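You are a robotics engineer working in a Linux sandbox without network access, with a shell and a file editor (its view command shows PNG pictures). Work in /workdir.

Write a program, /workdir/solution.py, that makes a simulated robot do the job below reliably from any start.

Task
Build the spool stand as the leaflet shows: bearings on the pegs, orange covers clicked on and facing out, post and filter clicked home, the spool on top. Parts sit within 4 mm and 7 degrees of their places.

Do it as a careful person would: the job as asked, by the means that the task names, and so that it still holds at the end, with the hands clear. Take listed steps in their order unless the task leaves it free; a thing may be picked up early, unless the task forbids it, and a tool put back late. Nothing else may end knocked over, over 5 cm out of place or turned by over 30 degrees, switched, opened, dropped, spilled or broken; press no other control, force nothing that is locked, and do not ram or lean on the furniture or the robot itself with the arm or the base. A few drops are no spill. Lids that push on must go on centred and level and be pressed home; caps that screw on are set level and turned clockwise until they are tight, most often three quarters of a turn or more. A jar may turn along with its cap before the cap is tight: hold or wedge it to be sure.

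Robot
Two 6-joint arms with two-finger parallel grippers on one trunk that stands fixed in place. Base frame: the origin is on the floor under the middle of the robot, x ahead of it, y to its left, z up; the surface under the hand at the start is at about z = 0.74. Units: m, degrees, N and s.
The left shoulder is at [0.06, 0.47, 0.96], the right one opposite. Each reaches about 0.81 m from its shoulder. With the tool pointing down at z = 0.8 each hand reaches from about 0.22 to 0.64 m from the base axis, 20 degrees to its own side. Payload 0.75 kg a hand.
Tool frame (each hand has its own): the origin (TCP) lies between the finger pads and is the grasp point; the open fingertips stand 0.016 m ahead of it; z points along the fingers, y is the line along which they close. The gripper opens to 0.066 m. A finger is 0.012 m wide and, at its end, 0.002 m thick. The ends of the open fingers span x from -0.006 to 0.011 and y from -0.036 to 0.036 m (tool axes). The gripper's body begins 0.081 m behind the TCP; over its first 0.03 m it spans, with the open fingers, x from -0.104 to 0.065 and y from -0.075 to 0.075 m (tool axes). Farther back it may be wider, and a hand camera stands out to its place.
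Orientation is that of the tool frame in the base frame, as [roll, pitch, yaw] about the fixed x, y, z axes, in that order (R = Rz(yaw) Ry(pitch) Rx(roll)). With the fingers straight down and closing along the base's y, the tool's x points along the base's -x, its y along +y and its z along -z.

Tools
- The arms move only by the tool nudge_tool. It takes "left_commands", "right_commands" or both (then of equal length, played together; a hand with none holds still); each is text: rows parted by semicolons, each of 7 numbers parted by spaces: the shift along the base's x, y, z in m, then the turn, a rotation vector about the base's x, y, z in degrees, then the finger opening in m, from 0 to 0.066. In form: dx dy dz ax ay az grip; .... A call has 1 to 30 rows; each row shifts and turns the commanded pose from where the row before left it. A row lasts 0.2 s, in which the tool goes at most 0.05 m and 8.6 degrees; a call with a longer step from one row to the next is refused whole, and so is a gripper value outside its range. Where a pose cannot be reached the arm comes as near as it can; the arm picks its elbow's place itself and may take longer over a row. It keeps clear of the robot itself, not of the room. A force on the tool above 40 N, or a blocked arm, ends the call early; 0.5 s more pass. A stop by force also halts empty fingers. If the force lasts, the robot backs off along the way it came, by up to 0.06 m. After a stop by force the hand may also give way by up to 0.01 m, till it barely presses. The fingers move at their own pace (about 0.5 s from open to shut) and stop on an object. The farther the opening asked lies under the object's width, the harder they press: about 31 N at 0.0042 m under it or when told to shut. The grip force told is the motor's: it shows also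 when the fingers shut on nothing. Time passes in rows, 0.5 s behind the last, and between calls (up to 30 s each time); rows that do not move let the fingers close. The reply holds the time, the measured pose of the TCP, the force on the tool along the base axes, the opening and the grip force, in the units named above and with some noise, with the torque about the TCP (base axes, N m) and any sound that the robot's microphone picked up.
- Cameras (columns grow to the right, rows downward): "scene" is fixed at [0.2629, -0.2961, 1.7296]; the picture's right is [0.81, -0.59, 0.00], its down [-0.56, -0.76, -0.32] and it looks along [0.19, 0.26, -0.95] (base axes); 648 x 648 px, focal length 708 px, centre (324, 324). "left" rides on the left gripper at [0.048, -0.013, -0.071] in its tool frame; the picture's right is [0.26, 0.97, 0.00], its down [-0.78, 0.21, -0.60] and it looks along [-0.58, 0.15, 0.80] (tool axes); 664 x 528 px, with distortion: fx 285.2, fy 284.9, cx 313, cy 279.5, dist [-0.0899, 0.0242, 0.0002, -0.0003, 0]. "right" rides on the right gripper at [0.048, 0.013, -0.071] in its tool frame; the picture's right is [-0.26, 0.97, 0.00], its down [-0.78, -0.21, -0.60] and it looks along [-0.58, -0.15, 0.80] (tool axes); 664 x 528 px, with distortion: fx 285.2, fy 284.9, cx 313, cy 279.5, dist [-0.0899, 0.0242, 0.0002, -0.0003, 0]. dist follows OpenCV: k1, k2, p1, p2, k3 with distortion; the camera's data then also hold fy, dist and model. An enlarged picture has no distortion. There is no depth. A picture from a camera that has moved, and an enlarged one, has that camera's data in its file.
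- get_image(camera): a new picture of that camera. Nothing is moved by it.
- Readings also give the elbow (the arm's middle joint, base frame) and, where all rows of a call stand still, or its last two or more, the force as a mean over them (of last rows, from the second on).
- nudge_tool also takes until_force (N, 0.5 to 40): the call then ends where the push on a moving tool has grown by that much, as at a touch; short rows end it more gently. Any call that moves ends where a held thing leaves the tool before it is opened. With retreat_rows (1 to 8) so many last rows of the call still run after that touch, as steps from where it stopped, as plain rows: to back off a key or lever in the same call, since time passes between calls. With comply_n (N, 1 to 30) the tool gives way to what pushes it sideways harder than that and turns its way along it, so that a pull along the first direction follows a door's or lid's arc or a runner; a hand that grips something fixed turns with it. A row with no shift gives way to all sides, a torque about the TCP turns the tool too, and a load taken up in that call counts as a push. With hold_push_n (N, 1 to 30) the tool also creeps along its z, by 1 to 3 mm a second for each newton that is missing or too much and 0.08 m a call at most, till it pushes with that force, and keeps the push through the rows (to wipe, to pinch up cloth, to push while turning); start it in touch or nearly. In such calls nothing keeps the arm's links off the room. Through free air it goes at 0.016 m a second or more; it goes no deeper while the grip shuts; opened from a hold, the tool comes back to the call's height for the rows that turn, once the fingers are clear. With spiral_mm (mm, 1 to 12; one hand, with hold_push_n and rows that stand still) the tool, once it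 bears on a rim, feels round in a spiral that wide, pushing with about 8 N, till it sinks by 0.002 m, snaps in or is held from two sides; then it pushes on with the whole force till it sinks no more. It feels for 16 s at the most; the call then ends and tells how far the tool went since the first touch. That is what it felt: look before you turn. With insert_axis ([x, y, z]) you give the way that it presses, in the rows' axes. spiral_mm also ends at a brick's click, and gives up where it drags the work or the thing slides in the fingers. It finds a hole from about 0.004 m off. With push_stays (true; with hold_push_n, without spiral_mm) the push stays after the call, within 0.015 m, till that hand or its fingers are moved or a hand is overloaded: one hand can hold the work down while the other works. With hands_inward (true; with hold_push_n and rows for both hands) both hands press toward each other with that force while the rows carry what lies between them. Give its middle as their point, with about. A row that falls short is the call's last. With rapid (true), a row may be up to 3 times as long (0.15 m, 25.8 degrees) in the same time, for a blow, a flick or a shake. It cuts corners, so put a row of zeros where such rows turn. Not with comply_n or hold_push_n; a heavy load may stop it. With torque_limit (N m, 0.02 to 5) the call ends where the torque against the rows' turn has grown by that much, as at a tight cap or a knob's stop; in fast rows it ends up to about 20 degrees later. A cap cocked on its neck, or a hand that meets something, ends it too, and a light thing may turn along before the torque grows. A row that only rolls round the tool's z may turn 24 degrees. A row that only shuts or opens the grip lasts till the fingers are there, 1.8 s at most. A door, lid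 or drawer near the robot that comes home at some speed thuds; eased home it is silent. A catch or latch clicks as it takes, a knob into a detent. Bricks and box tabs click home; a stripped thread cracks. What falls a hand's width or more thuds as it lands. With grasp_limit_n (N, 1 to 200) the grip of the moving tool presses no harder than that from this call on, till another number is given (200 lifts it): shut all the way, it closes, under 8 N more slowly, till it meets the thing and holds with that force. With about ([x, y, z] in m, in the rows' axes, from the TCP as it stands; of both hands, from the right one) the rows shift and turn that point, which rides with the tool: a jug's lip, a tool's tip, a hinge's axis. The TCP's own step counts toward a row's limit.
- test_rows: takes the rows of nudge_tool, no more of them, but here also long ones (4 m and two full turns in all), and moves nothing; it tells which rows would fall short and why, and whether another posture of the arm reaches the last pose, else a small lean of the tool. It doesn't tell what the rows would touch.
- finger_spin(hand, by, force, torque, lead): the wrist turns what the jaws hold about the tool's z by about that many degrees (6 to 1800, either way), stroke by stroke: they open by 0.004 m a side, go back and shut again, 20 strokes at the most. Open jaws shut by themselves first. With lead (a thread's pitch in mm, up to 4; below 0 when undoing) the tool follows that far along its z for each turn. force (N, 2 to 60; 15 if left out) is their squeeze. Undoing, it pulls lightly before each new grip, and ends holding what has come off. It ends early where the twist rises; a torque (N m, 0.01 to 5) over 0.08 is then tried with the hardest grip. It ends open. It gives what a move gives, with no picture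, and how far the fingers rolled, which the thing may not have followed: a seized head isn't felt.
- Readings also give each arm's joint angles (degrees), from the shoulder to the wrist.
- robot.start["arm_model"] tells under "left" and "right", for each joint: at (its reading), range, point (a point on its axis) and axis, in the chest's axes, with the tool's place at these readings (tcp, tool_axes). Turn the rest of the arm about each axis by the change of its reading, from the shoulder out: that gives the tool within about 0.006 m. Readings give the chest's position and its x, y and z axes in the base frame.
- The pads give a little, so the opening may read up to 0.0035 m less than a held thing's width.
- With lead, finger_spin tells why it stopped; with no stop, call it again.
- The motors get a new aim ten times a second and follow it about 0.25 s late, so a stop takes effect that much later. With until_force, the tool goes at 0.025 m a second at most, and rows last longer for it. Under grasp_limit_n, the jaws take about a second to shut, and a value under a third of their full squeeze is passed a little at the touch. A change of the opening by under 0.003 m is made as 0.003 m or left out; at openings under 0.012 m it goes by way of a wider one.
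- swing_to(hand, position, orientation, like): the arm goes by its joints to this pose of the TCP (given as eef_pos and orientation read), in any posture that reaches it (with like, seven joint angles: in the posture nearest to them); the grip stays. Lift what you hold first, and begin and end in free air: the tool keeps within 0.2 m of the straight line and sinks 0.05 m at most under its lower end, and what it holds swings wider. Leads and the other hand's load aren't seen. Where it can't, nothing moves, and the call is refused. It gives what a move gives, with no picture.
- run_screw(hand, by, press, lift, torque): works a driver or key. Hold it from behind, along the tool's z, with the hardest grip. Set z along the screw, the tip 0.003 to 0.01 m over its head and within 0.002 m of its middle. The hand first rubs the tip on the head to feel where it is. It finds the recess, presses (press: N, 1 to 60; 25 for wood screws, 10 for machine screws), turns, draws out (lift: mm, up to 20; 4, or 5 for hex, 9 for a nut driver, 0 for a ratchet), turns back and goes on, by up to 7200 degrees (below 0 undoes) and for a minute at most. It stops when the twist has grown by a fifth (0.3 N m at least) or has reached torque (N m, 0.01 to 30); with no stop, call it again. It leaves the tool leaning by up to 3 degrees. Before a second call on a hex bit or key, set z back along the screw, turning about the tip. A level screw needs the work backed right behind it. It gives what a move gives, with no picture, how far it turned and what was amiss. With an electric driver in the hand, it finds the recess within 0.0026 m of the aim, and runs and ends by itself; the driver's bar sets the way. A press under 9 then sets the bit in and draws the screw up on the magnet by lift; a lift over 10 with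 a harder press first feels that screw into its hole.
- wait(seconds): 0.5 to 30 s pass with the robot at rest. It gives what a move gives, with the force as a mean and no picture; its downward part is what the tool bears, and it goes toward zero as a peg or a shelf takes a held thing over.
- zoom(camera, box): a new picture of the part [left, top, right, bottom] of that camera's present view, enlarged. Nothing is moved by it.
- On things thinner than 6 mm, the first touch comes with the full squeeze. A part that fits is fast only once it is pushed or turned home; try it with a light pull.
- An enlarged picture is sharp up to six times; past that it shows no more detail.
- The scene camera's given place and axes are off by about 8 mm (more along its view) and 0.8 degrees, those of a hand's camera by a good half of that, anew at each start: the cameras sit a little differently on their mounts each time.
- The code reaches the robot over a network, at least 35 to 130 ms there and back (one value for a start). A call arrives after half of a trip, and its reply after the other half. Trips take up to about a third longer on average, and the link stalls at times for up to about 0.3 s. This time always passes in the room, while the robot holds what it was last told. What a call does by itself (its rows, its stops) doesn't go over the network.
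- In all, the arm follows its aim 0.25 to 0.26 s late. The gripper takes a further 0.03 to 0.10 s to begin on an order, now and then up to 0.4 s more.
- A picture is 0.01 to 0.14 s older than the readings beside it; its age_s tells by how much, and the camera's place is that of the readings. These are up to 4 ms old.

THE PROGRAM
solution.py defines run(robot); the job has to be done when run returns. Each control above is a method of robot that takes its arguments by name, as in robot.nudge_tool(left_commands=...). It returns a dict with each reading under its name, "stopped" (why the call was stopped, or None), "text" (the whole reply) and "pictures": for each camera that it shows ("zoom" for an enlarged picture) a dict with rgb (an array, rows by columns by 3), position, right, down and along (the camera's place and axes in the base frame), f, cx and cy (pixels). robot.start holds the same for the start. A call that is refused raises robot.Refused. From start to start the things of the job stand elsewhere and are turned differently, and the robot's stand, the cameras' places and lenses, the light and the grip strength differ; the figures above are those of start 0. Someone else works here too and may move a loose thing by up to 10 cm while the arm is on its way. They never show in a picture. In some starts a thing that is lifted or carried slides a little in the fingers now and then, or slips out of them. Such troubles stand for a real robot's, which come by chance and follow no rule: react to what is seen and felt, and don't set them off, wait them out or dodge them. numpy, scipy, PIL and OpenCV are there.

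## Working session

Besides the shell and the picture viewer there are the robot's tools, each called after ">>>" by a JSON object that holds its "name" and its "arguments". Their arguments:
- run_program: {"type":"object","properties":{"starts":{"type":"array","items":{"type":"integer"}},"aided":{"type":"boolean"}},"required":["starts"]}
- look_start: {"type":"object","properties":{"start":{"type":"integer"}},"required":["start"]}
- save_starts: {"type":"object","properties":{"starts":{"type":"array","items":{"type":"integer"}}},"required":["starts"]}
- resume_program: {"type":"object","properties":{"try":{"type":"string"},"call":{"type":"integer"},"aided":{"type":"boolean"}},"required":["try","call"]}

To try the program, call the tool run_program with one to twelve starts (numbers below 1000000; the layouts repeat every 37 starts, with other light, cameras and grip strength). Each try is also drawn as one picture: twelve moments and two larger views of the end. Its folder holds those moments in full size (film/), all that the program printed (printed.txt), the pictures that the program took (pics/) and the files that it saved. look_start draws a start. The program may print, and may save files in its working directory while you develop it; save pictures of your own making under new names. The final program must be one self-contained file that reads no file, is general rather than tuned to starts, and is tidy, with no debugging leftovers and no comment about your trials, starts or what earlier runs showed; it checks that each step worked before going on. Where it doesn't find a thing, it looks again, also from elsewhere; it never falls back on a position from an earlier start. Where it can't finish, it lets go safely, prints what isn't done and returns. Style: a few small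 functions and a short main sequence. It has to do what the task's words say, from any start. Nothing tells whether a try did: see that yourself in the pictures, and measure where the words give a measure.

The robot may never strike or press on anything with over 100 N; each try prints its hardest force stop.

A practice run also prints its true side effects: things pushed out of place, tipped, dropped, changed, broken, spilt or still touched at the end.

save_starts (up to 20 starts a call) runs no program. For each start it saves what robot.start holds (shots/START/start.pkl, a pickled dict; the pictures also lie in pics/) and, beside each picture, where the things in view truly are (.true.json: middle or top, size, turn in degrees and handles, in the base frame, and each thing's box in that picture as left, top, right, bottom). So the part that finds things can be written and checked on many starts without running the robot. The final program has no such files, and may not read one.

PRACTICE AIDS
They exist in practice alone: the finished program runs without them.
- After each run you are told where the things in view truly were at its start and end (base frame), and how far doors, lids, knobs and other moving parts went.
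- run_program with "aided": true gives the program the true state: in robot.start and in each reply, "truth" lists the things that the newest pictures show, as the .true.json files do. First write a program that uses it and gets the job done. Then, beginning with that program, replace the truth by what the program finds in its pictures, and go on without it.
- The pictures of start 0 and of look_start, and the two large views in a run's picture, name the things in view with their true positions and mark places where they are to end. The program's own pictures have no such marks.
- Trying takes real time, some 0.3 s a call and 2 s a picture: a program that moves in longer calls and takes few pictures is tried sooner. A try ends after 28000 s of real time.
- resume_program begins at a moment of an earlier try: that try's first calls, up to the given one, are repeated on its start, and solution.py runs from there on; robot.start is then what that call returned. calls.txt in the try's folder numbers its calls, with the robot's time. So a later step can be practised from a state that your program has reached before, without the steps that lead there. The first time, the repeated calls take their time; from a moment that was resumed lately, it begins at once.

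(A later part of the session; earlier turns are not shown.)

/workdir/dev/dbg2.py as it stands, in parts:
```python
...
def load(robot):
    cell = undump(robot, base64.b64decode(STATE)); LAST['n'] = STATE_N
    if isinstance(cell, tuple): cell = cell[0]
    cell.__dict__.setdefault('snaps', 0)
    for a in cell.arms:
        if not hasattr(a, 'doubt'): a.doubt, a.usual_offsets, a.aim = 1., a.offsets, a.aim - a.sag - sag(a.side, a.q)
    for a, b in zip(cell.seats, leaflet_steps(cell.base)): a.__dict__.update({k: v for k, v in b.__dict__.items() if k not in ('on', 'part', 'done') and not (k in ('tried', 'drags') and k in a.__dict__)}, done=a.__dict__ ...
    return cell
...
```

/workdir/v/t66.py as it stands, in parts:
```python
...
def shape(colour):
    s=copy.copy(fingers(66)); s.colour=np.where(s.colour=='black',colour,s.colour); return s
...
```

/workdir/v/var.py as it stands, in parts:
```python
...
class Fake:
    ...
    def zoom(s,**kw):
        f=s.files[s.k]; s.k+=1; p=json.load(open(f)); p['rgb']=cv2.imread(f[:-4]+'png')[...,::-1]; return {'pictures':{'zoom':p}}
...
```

View /workdir/runs/064_start308/film.png

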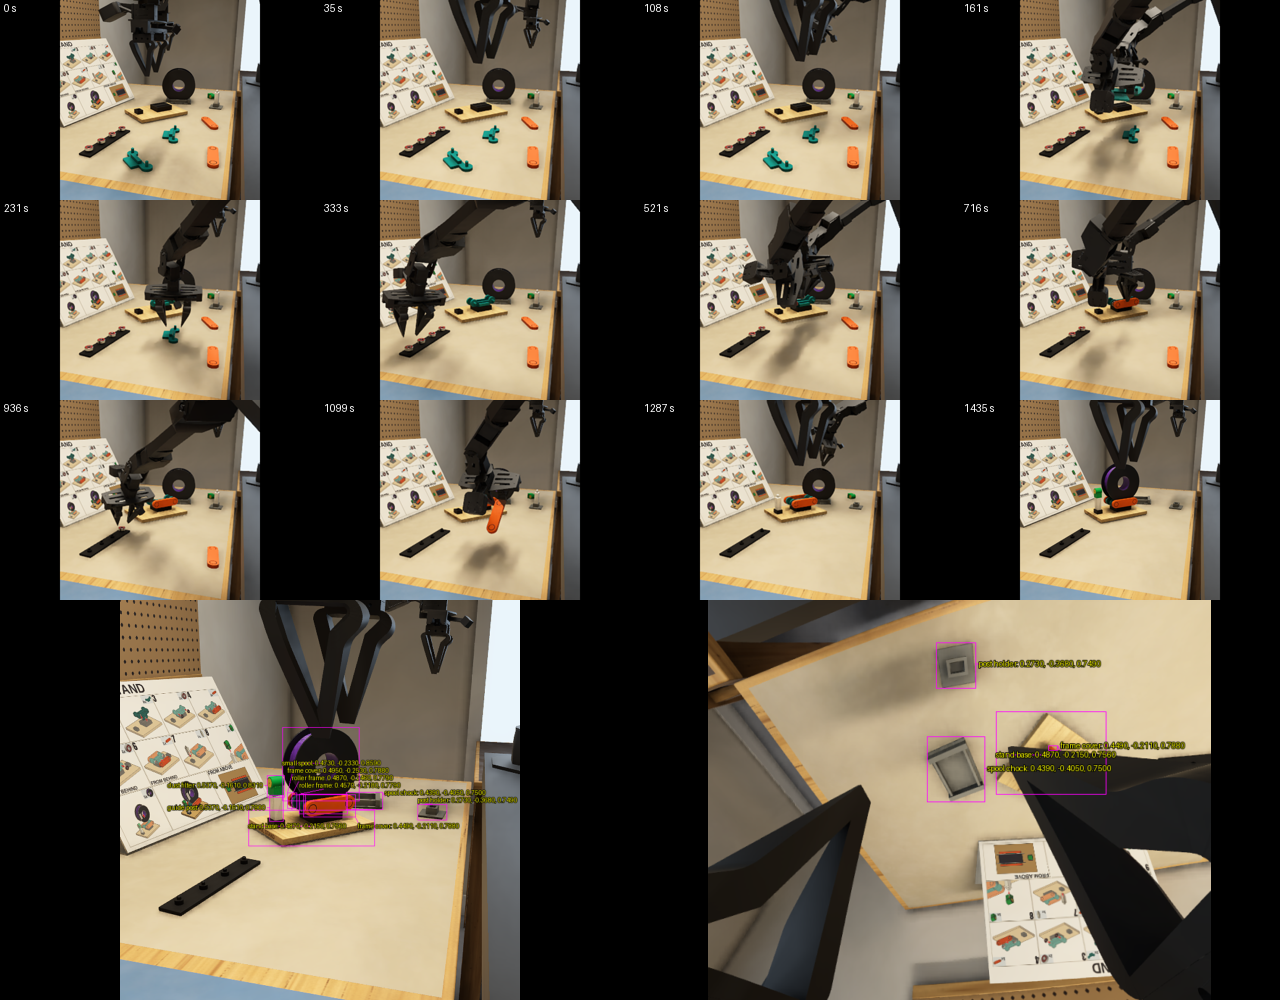

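View /workdir/runs/064_start326/film.png

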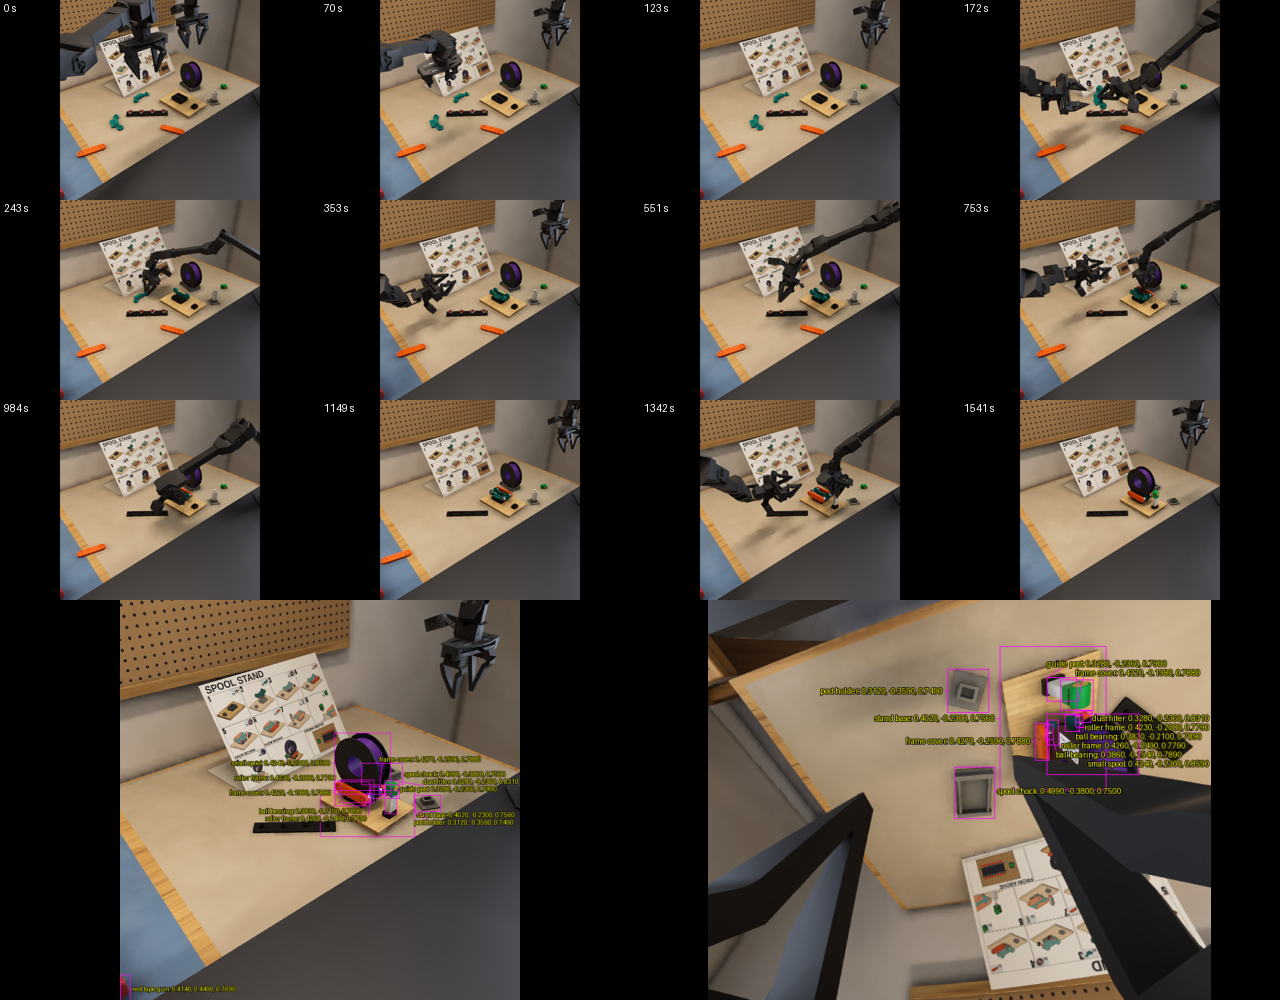

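```bash
cd /workdir && for s in 308 315 326; do echo == $s; tail -22 runs/064_start$s/calls.txt | cut -c1-170; ls runs/064_start$s/pics | tail -8; done; cat pz.py; grep -n "spool" solution.py | head -60
```

```text
== 308
903 1405.6 s nudge_tool
904 1405.8 s zoom
905 1405.9 s zoom
906 1408.3 s nudge_tool
907 1409.5 s nudge_tool
908 1409.7 s zoom
909 1409.8 s zoom
910 1412.1 s nudge_tool
911 1413.4 s nudge_tool
912 1413.5 s zoom
913 1413.6 s zoom
914 1416.0 s nudge_tool
915 1417.2 s nudge_tool
916 1417.4 s zoom
917 1417.5 s zoom
918 1420.0 s nudge_tool
919 1421.7 s nudge_tool
920 1421.8 s zoom
921 1421.9 s zoom
922 1429.7 s nudge_tool
923 1431.5 s nudge_tool
924 1435.2 s nudge_tool
972_zoom.json
972_zoom.png
973_zoom.json
973_zoom.png
976_zoom.json
976_zoom.png
977_zoom.json
977_zoom.png
== 315
1042 1539.8 s nudge_tool
1043 1541.0 s nudge_tool
1044 1541.1 s zoom
1045 1541.1 s zoom
1046 1543.2 s nudge_tool
1047 1544.4 s nudge_tool
1048 1544.4 s zoom
1049 1544.5 s zoom
1050 1546.5 s nudge_tool
1051 1546.6 s zoom
1052 1546.7 s zoom
1053 1548.8 s nudge_tool
1054 1550.0 s nudge_tool
1055 1550.0 s zoom
1056 1550.1 s zoom
1057 1552.3 s nudge_tool
1058 1554.1 s nudge_tool
1059 1554.1 s zoom
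1060 1554.2 s zoom
1061 1561.6 s nudge_tool
1062 1563.0 s nudge_tool
1063 1567.8 s nudge_tool
993_zoom.json
993_zoom.png
994_zoom.json
994_zoom.png
998_zoom.json
998_zoom.png
999_zoom.json
999_zoom.png
== 326
1027 1514.9 s nudge_tool
1028 1516.1 s nudge_tool
1029 1516.2 s zoom
1030 1516.3 s zoom
1031 1518.4 s nudge_tool
1032 1519.6 s nudge_tool
1033 1519.6 s zoom
1034 1519.7 s zoom
1035 1521.9 s nudge_tool
1036 1522.0 s zoom
1037 1522.0 s zoom
1038 1524.2 s nudge_tool
1039 1525.4 s nudge_tool
1040 1525.4 s zoom
1041 1525.5 s zoom
1042 1527.6 s nudge_tool
1043 1529.2 s nudge_tool
1044 1529.2 s zoom
1045 1529.3 s zoom
1046 1536.9 s nudge_tool
1047 1537.6 s nudge_tool
1048 1540.6 s nudge_tool
988_zoom.json
988_zoom.png
989_zoom.json
989_zoom.png
993_zoom.json
993_zoom.png
997_zoom.json
997_zoom.png
import cv2,glob,sys,numpy as np
d='runs/'+sys.argv[1]; calls=[int(l.split()[0]) for l in open(d+'/calls.txt') if l.split()[-1]=='zoom']
fs=sorted(glob.glob(d+'/pics/*zoom.png'),key=lambda f:int(f.split('/')[-1].split('_')[0]))
print(len(fs),len(calls))
sel=[(c,f) for c,f in zip(calls,fs) if int(sys.argv[2])<=c<=int(sys.argv[3])]; print([c for c,_ in sel])
W=int(sys.argv[4]) if len(sys.argv)>4 else 400
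ims=[cv2.putText(cv2.resize(i,(W,int(W*i.shape[0]/i.shape[1]))),str(c),(5,20),0,.7,(0,255,255),2) for c,f in sel for i in [cv2.imread(f)]]; h=max(len(i) for i in ims)
ims=[np.pad(i,((0,h-len(i)),(0,0),(0,0))) for i in ims]; ims+=[0*ims[0]]*(len(ims)%2)
cv2.imwrite('v/a.png',np.vstack([np.hstack(ims[0::2]),np.hstack(ims[1::2])]))
1:"""Build the spool stand in the leaflet's order: frames, bearings and covers, post, filter, spool.
261:    'spool',
1008:        matters = (0.75, 0.3, 0.75) if self.kind is SPOOL else 1  # The spool rolls into place by itself.
1482:    """Put the held part on a free spot of the table; the spool would roll, so it goes back where it came from."""
1843:    print(f'Not done: {", ".join(left)}.' if left else 'The spool stand is built.')
```

```bash
cd /workdir && sed -n 255,280p solution.py; python3 pz.py 064_start308 916 921 600 && cp v/a.png v/s308.png; python3 pz.py 064_start326 1040 1045 600 && cp v/a.png v/s326.png; python3 pz.py 064_start315 1055 1060 600 && cp v/a.png v/s315.png; grep -n "SPOOL" solution.py
```

```text
FILTER = Kind(
    'filter', [('green', box(11.2, 10.2, (0, 17.6))), ('green', across(drum(11, (-12, 12))) + 23.6 * Z)],
    [('wood', across(ring(8.4, 12.5 * s)) + 23.6 * Z, s * Y) for s in (-1, 1)],
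    clue=('green', (0, 0, 17), 30), rests=[lying(90 * Y), lying(90 * X), FLAT], twins=HALF_TURNS,
    pinches=[((0, 0, 9), X, 22.4), ((0, 0, 9), Y, 20.4), ((0, 0, 23.6), Y, 25), ((0, 0, 21), X, 22.4), ((0, 0, 17.3), Z, 34.6, 2.5)])
SPOOL = Kind(
    'spool',
    [('dark', drum(70, (19.65, 22.5), 0, 72)), ('dark', drum(70, (-22.5, -19.65), 0, 72)),
     ('purple', drum(58, (-19.65, 19.65), 0, 72))],
    [('any', ring(26, 22.5 * s), s * Z) for s in (-1, 1)],
    clue=('purple', (0, 0, 0), 60), rests=[lying(90 * X, 7), lying(90 * X), FLAT], twins=(SAME, turn(180 * Y)),
    pinches=[((0, 52, 0), Z, 45), *((47.5 * way + 14 * Z, way, 45) for way in ring(1, 0, sides=12))], depths=[6], spacing=3, bore=26)
RACK = Kind('rack', [('black', box(98, 18, (0, 5)))] + [('', drum(6, (5, 12), x, 8)) for x in (-78, -26, 26, 78)],
            clue=('black', (0, 0, 5), 78), yaws=HALF_ROUND, twins=HALF_TURNS, spacing=3)
HOLDER_SOLIDS = [('dull', box(25, 25, (0, 5))), ('dull', box(14, 11, (5, 19)))]
HOLDER = Kind('holder', HOLDER_SOLIDS)
HELD_POST = Kind('post in its holder', [*HOLDER_SOLIDS, ('white', box(11, 8, (19, 63.5))), ('white', box(6, 3.25, (63.5, 74)))],
                 clue=('bright', (0, 0, 50), 34), yaws=HALF_ROUND)
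CHOCK = Kind('chock', [('', box(55, 36, (0, 20)))], spacing=4)
LEAFLET = Kind(
    'leaflet', [('pale', np.r_[on_sheet(box(210, (0, 326), [0])), box(210, [96.5], [0])])],
    [('dark', on_sheet(rectangle((104, 171), (27, 67), 0)), SHEET), ('wood', on_sheet(rectangle((79, 174), (10, 84), 0)), SHEET),
     ('dark', on_sheet(ring(23, 0) + [-19, 66, 0]), SHEET), ('dark', on_sheet(ring(16, 0) + [-147, 59, 0]), SHEET)],
    clue=('purple', on_sheet([-24, 68, 0]), 18), yaws=range(-130, -46, 4), spacing=8)

PRESSED, SHELVES = (POST, FILTER), {BASE: 15, RACK: 12}
368 368
[916, 917, 920, 921]
398 398
[1040, 1041, 1044, 1045]
400 400
[1055, 1056, 1059, 1060]
260:SPOOL = Kind(
638:COUNTS = {BASE: 1, SPOOL: 1, RACK: 1, FRAME: 2, COVER: 2}
745:              for tilt in [0 * X, *ring(10 if kind is SPOOL else 20, 0, sides=5)] if fallen]
1007:        reach = {FRAME: 25, COVER: 40, POST: 8, FILTER: 6, SPOOL: 45}.get(self.kind, 0)
1008:        matters = (0.75, 0.3, 0.75) if self.kind is SPOOL else 1  # The spool rolls into place by itself.
1021:    return [*frames, *rollers, post, Seat(FILTER, post, pose(58 * Z), 10.5, 7.5), Seat(SPOOL, base, facing(X, Z, (0, 0, 119.9)), 4, 2, 0, [2] * 6)]
1219:STOCK = {BASE: 1, SPOOL: 1, LEAFLET: 1, RACK: 1, FRAME: 2, COVER: 2, FILTER: 1, BEARING: 4, POST: 1}
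1220:CARRIERS = {SPOOL: CHOCK, HELD_POST: HOLDER}
1484:    if kind is not SPOOL or spot is None:
```

View /workdir/v/s308.png

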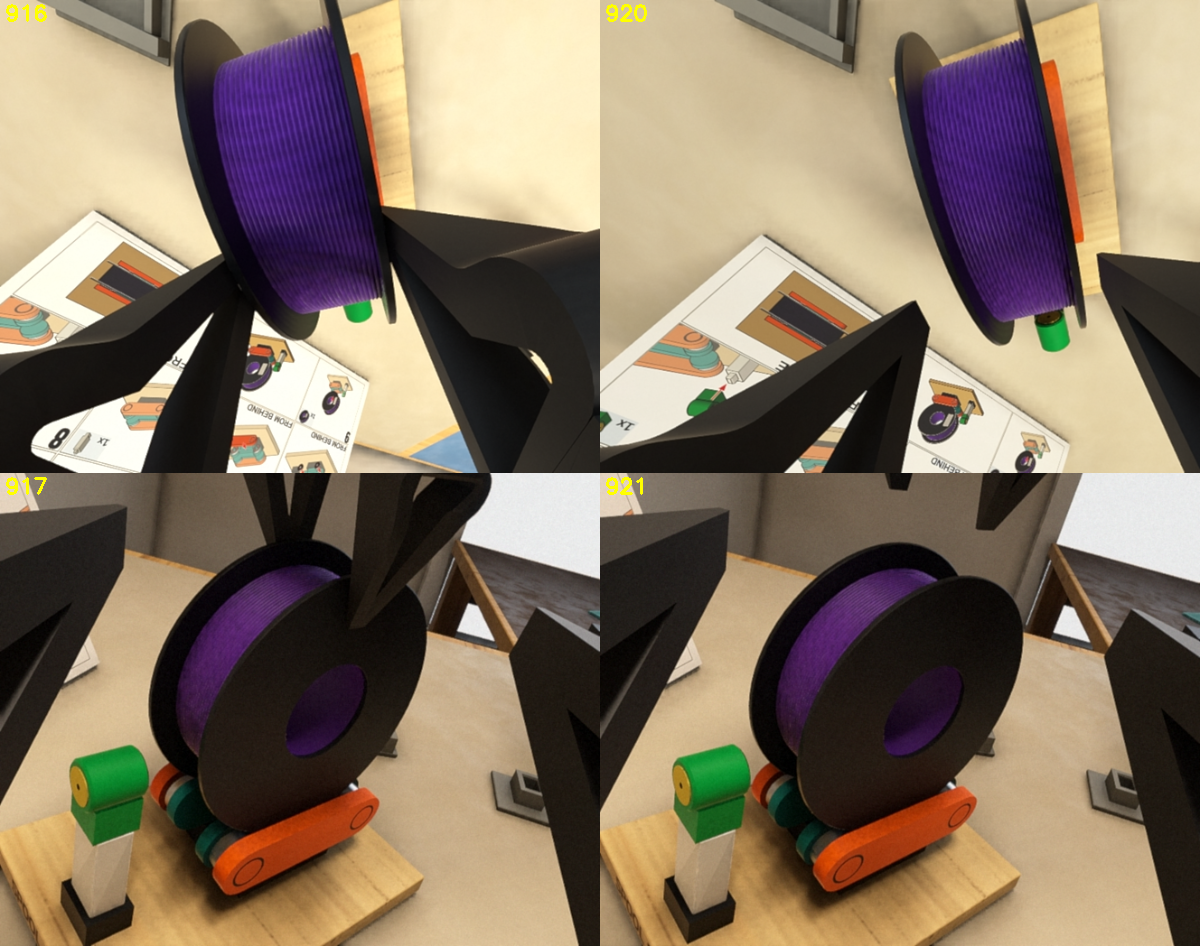

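View /workdir/v/s326.png

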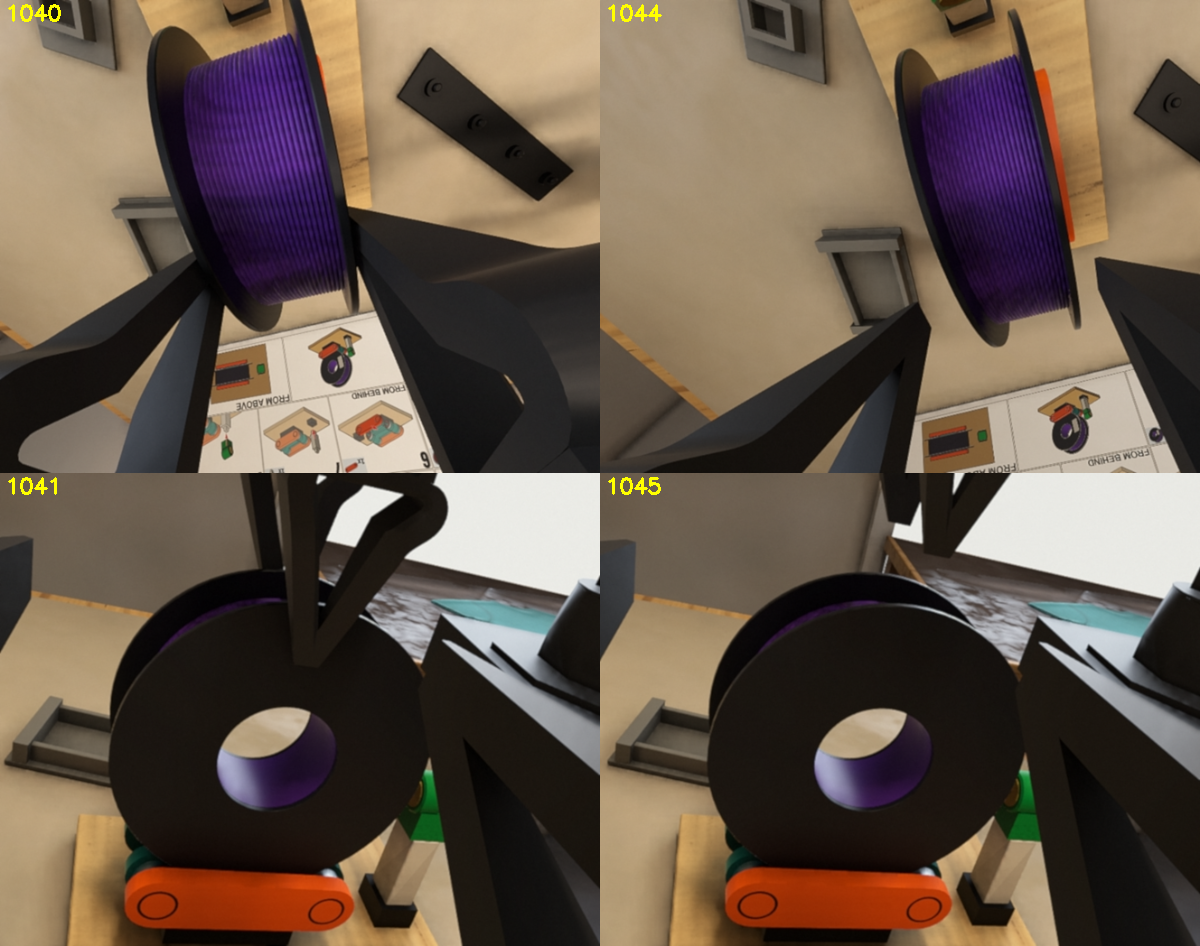

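```bash
cd /workdir && cat > skew.py <<'E'
import cv2,glob,json,numpy as np
def pic(run,call):
    d='runs/'+run; calls=[int(l.split()[0]) for l in open(d+'/calls.txt') if l.split()[-1]=='zoom']
    fs=sorted(glob.glob(d+'/pics/*zoom.png'),key=lambda f:int(f.split('/')[-1].split('_')[0]))
    f=fs[calls.index(call)]; return cv2.imread(f),json.load(open(f[:-3]+'json'))
def heading(c,s,p,q):
    r=lambda p:np.array(c['along'])+np.array(c['right'])*(p[0]*s-c['cx'])/c['f']+np.array(c['down'])*(p[1]*s-c['cy'])/c['f']
    d=np.cross(np.cross(r(p),r(q)),[0,0,1]); return np.degrees(np.arctan2(d[1],d[0]))%180
for run,call,L in [('064_start308',920,dict(flange=((425,0),(483,325)),cover=((457,62),(483,240)),base=((498,5),(521,252)))),
                   ('064_start326',1044,dict(flange=((412,12),(478,328)),cover=((447,70),(475,238)),base=((478,0),(508,238))))]:
    im,c=pic(run,call); c=c.get('camera',c) if isinstance(c.get('camera',None),dict) else c
    print(run,{k:round(heading(c,im.shape[1]/600,*v),1) for k,v in L.items()})
E
python3 skew.py
python3 - <<'E'
import cv2,glob,numpy as np
ims=[]
for s in (301,308,315,322,326):
    f=sorted(glob.glob(f'/workdir/runs/064_start{s}/film/*.png'))[-1]; ims.append((s,cv2.imread(f)))
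for s in (32,33,34,35,36):
    f=sorted(glob.glob(f'/workdir/runs/063_start{s}/film/*.png'))[-1]; ims.append((s,cv2.imread(f)))
out=[]
for s,im in ims:
    h=cv2.cvtColor(im,cv2.COLOR_BGR2HSV)
    m=((h[...,0]>120)&(h[...,0]<150)&(h[...,1]>110)&(h[...,2]>35)).astype(np.uint8)
    o=((h[...,0]>3)&(h[...,0]<13)&(h[...,1]>190)&(h[...,2]>150)).astype(np.float32)
    sc=cv2.blur(m.astype(np.float32),(90,90))*cv2.blur(o,(110,110)); y,x=np.unravel_index(sc.argmax(),sc.shape)
    r=105; x=int(np.clip(x,r,im.shape[1]-r)); y=int(np.clip(y,r,im.shape[0]-r))
    out.append(cv2.putText(cv2.resize(im[y-r:y+r,x-r:x+r],(380,380),interpolation=cv2.INTER_CUBIC),str(s),(5,22),0,.8,(0,255,255),2))
cv2.imwrite('/workdir/v/ends.png',np.vstack([np.hstack(out[:5]),np.hstack(out[5:])]))
E
```

```text
064_start308 {'flange': np.float64(48.4), 'cover': np.float64(48.2), 'base': np.float64(49.1)}
064_start326 {'flange': np.float64(5.9), 'cover': np.float64(5.4), 'base': np.float64(6.7)}
```

View /workdir/v/ends.png

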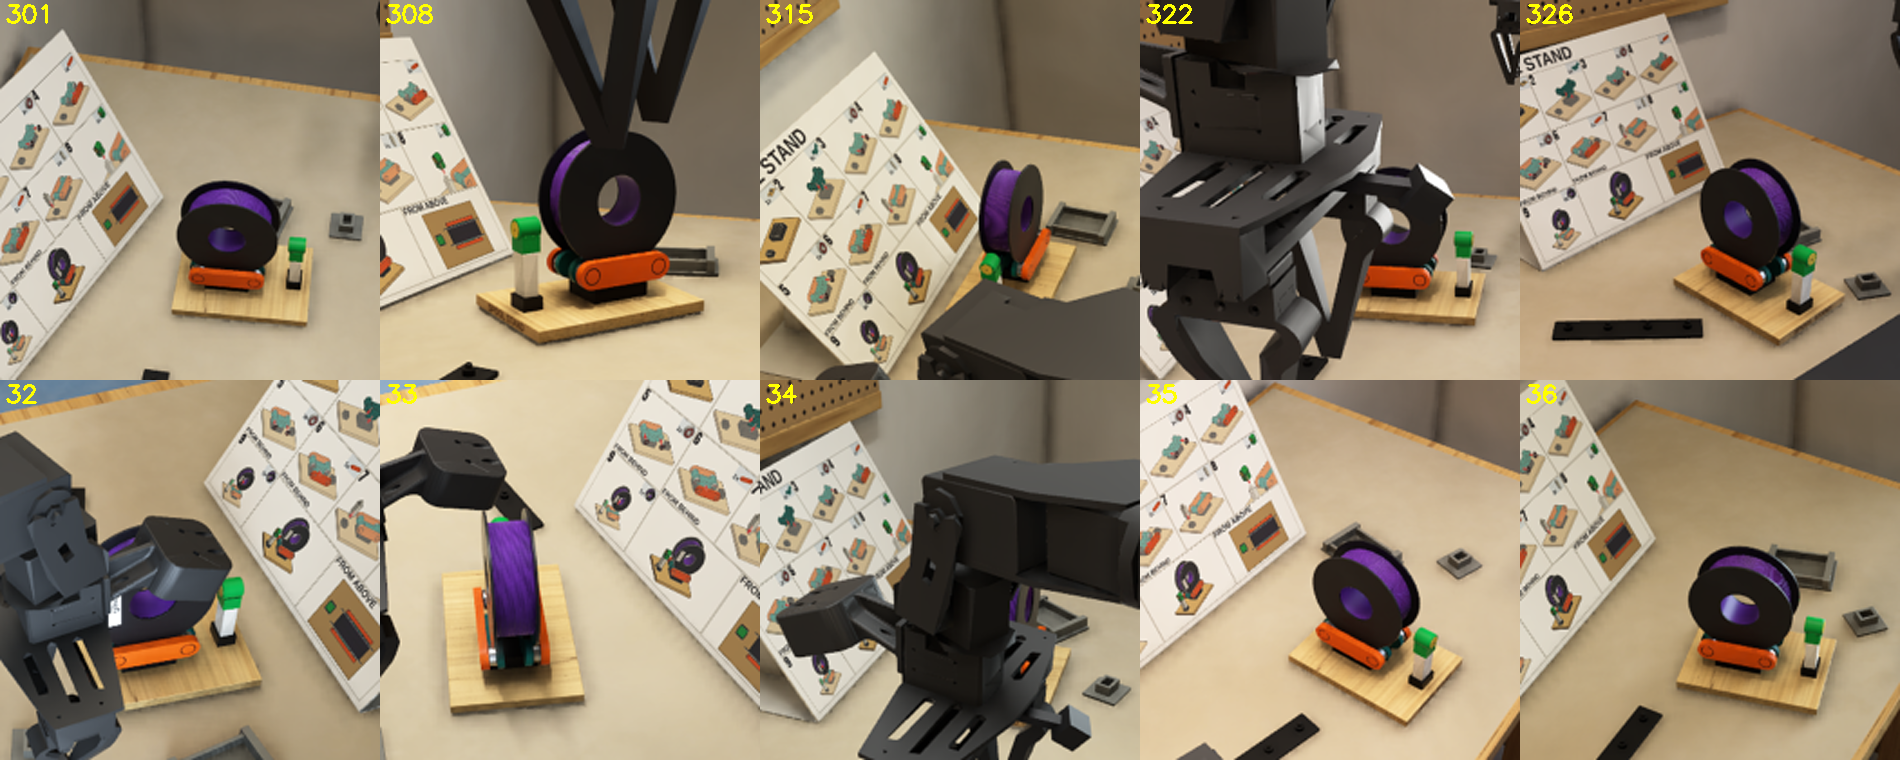

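View /workdir/v/s315.png

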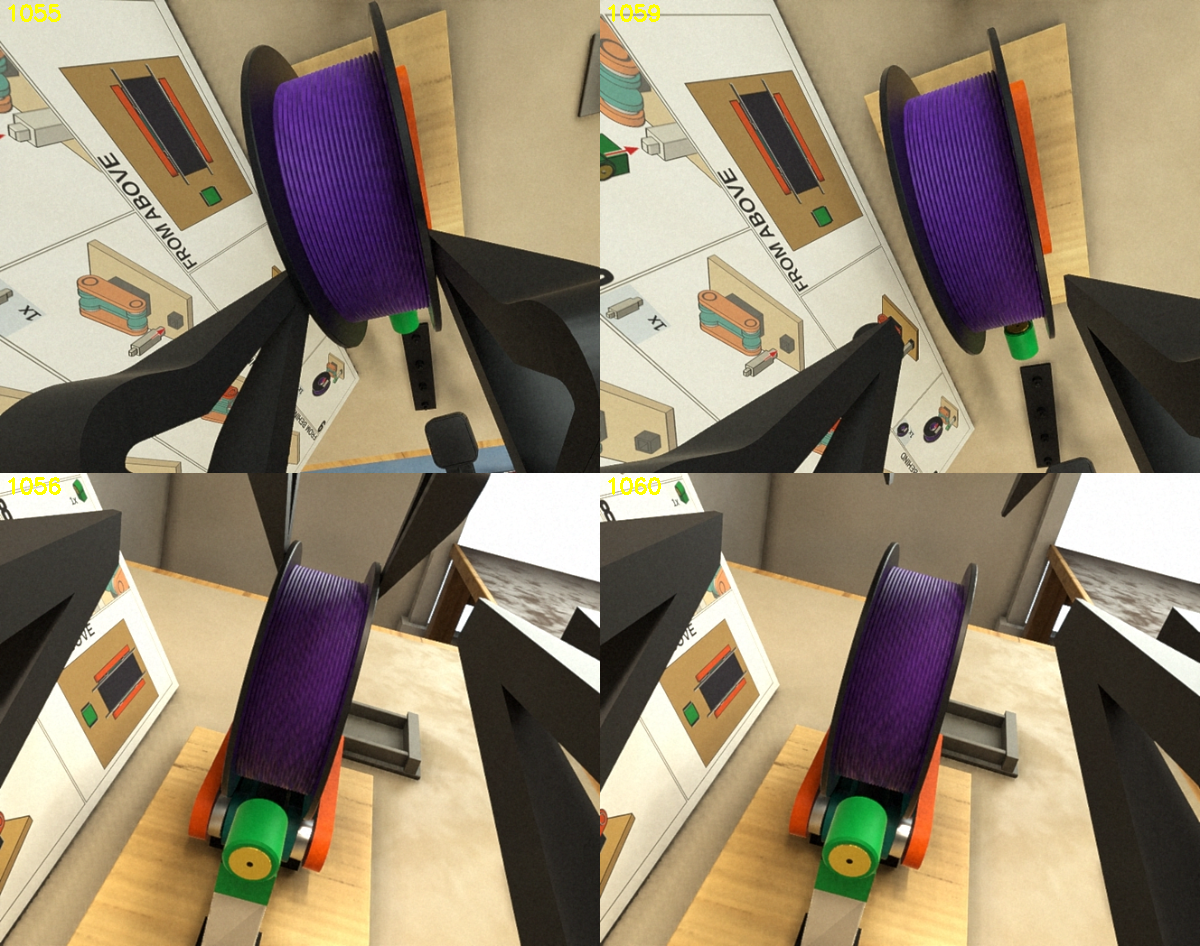

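```bash
cd /workdir && python3 - <<'E'
import cv2,glob,numpy as np
rows=[]
for run,t0,t1 in (('064_start308',1170,1390),('064_start326',1270,1490)):
    d='runs/'+run; L=[l.split() for l in open(d+'/calls.txt') if l.split()[-1]=='zoom']
    fs=sorted(glob.glob(d+'/pics/*zoom.png'),key=lambda f:int(f.split('/')[-1].split('_')[0]))
    sel=[(l[0],f) for l,f in zip(L,fs) if t0<=float(l[1])<=t1]
    sel=[sel[i] for i in np.linspace(0,len(sel)-1,18).astype(int)]
    ims=[cv2.putText(cv2.resize(cv2.imread(f),(300,238)),c,(5,20),0,.7,(0,255,255),2) for c,f in sel]
    rows+=[np.hstack(ims[i:i+6]) for i in (0,6,12)]
cv2.imwrite('v/b.png',np.vstack(rows))
E
```

```text
(no output)
```

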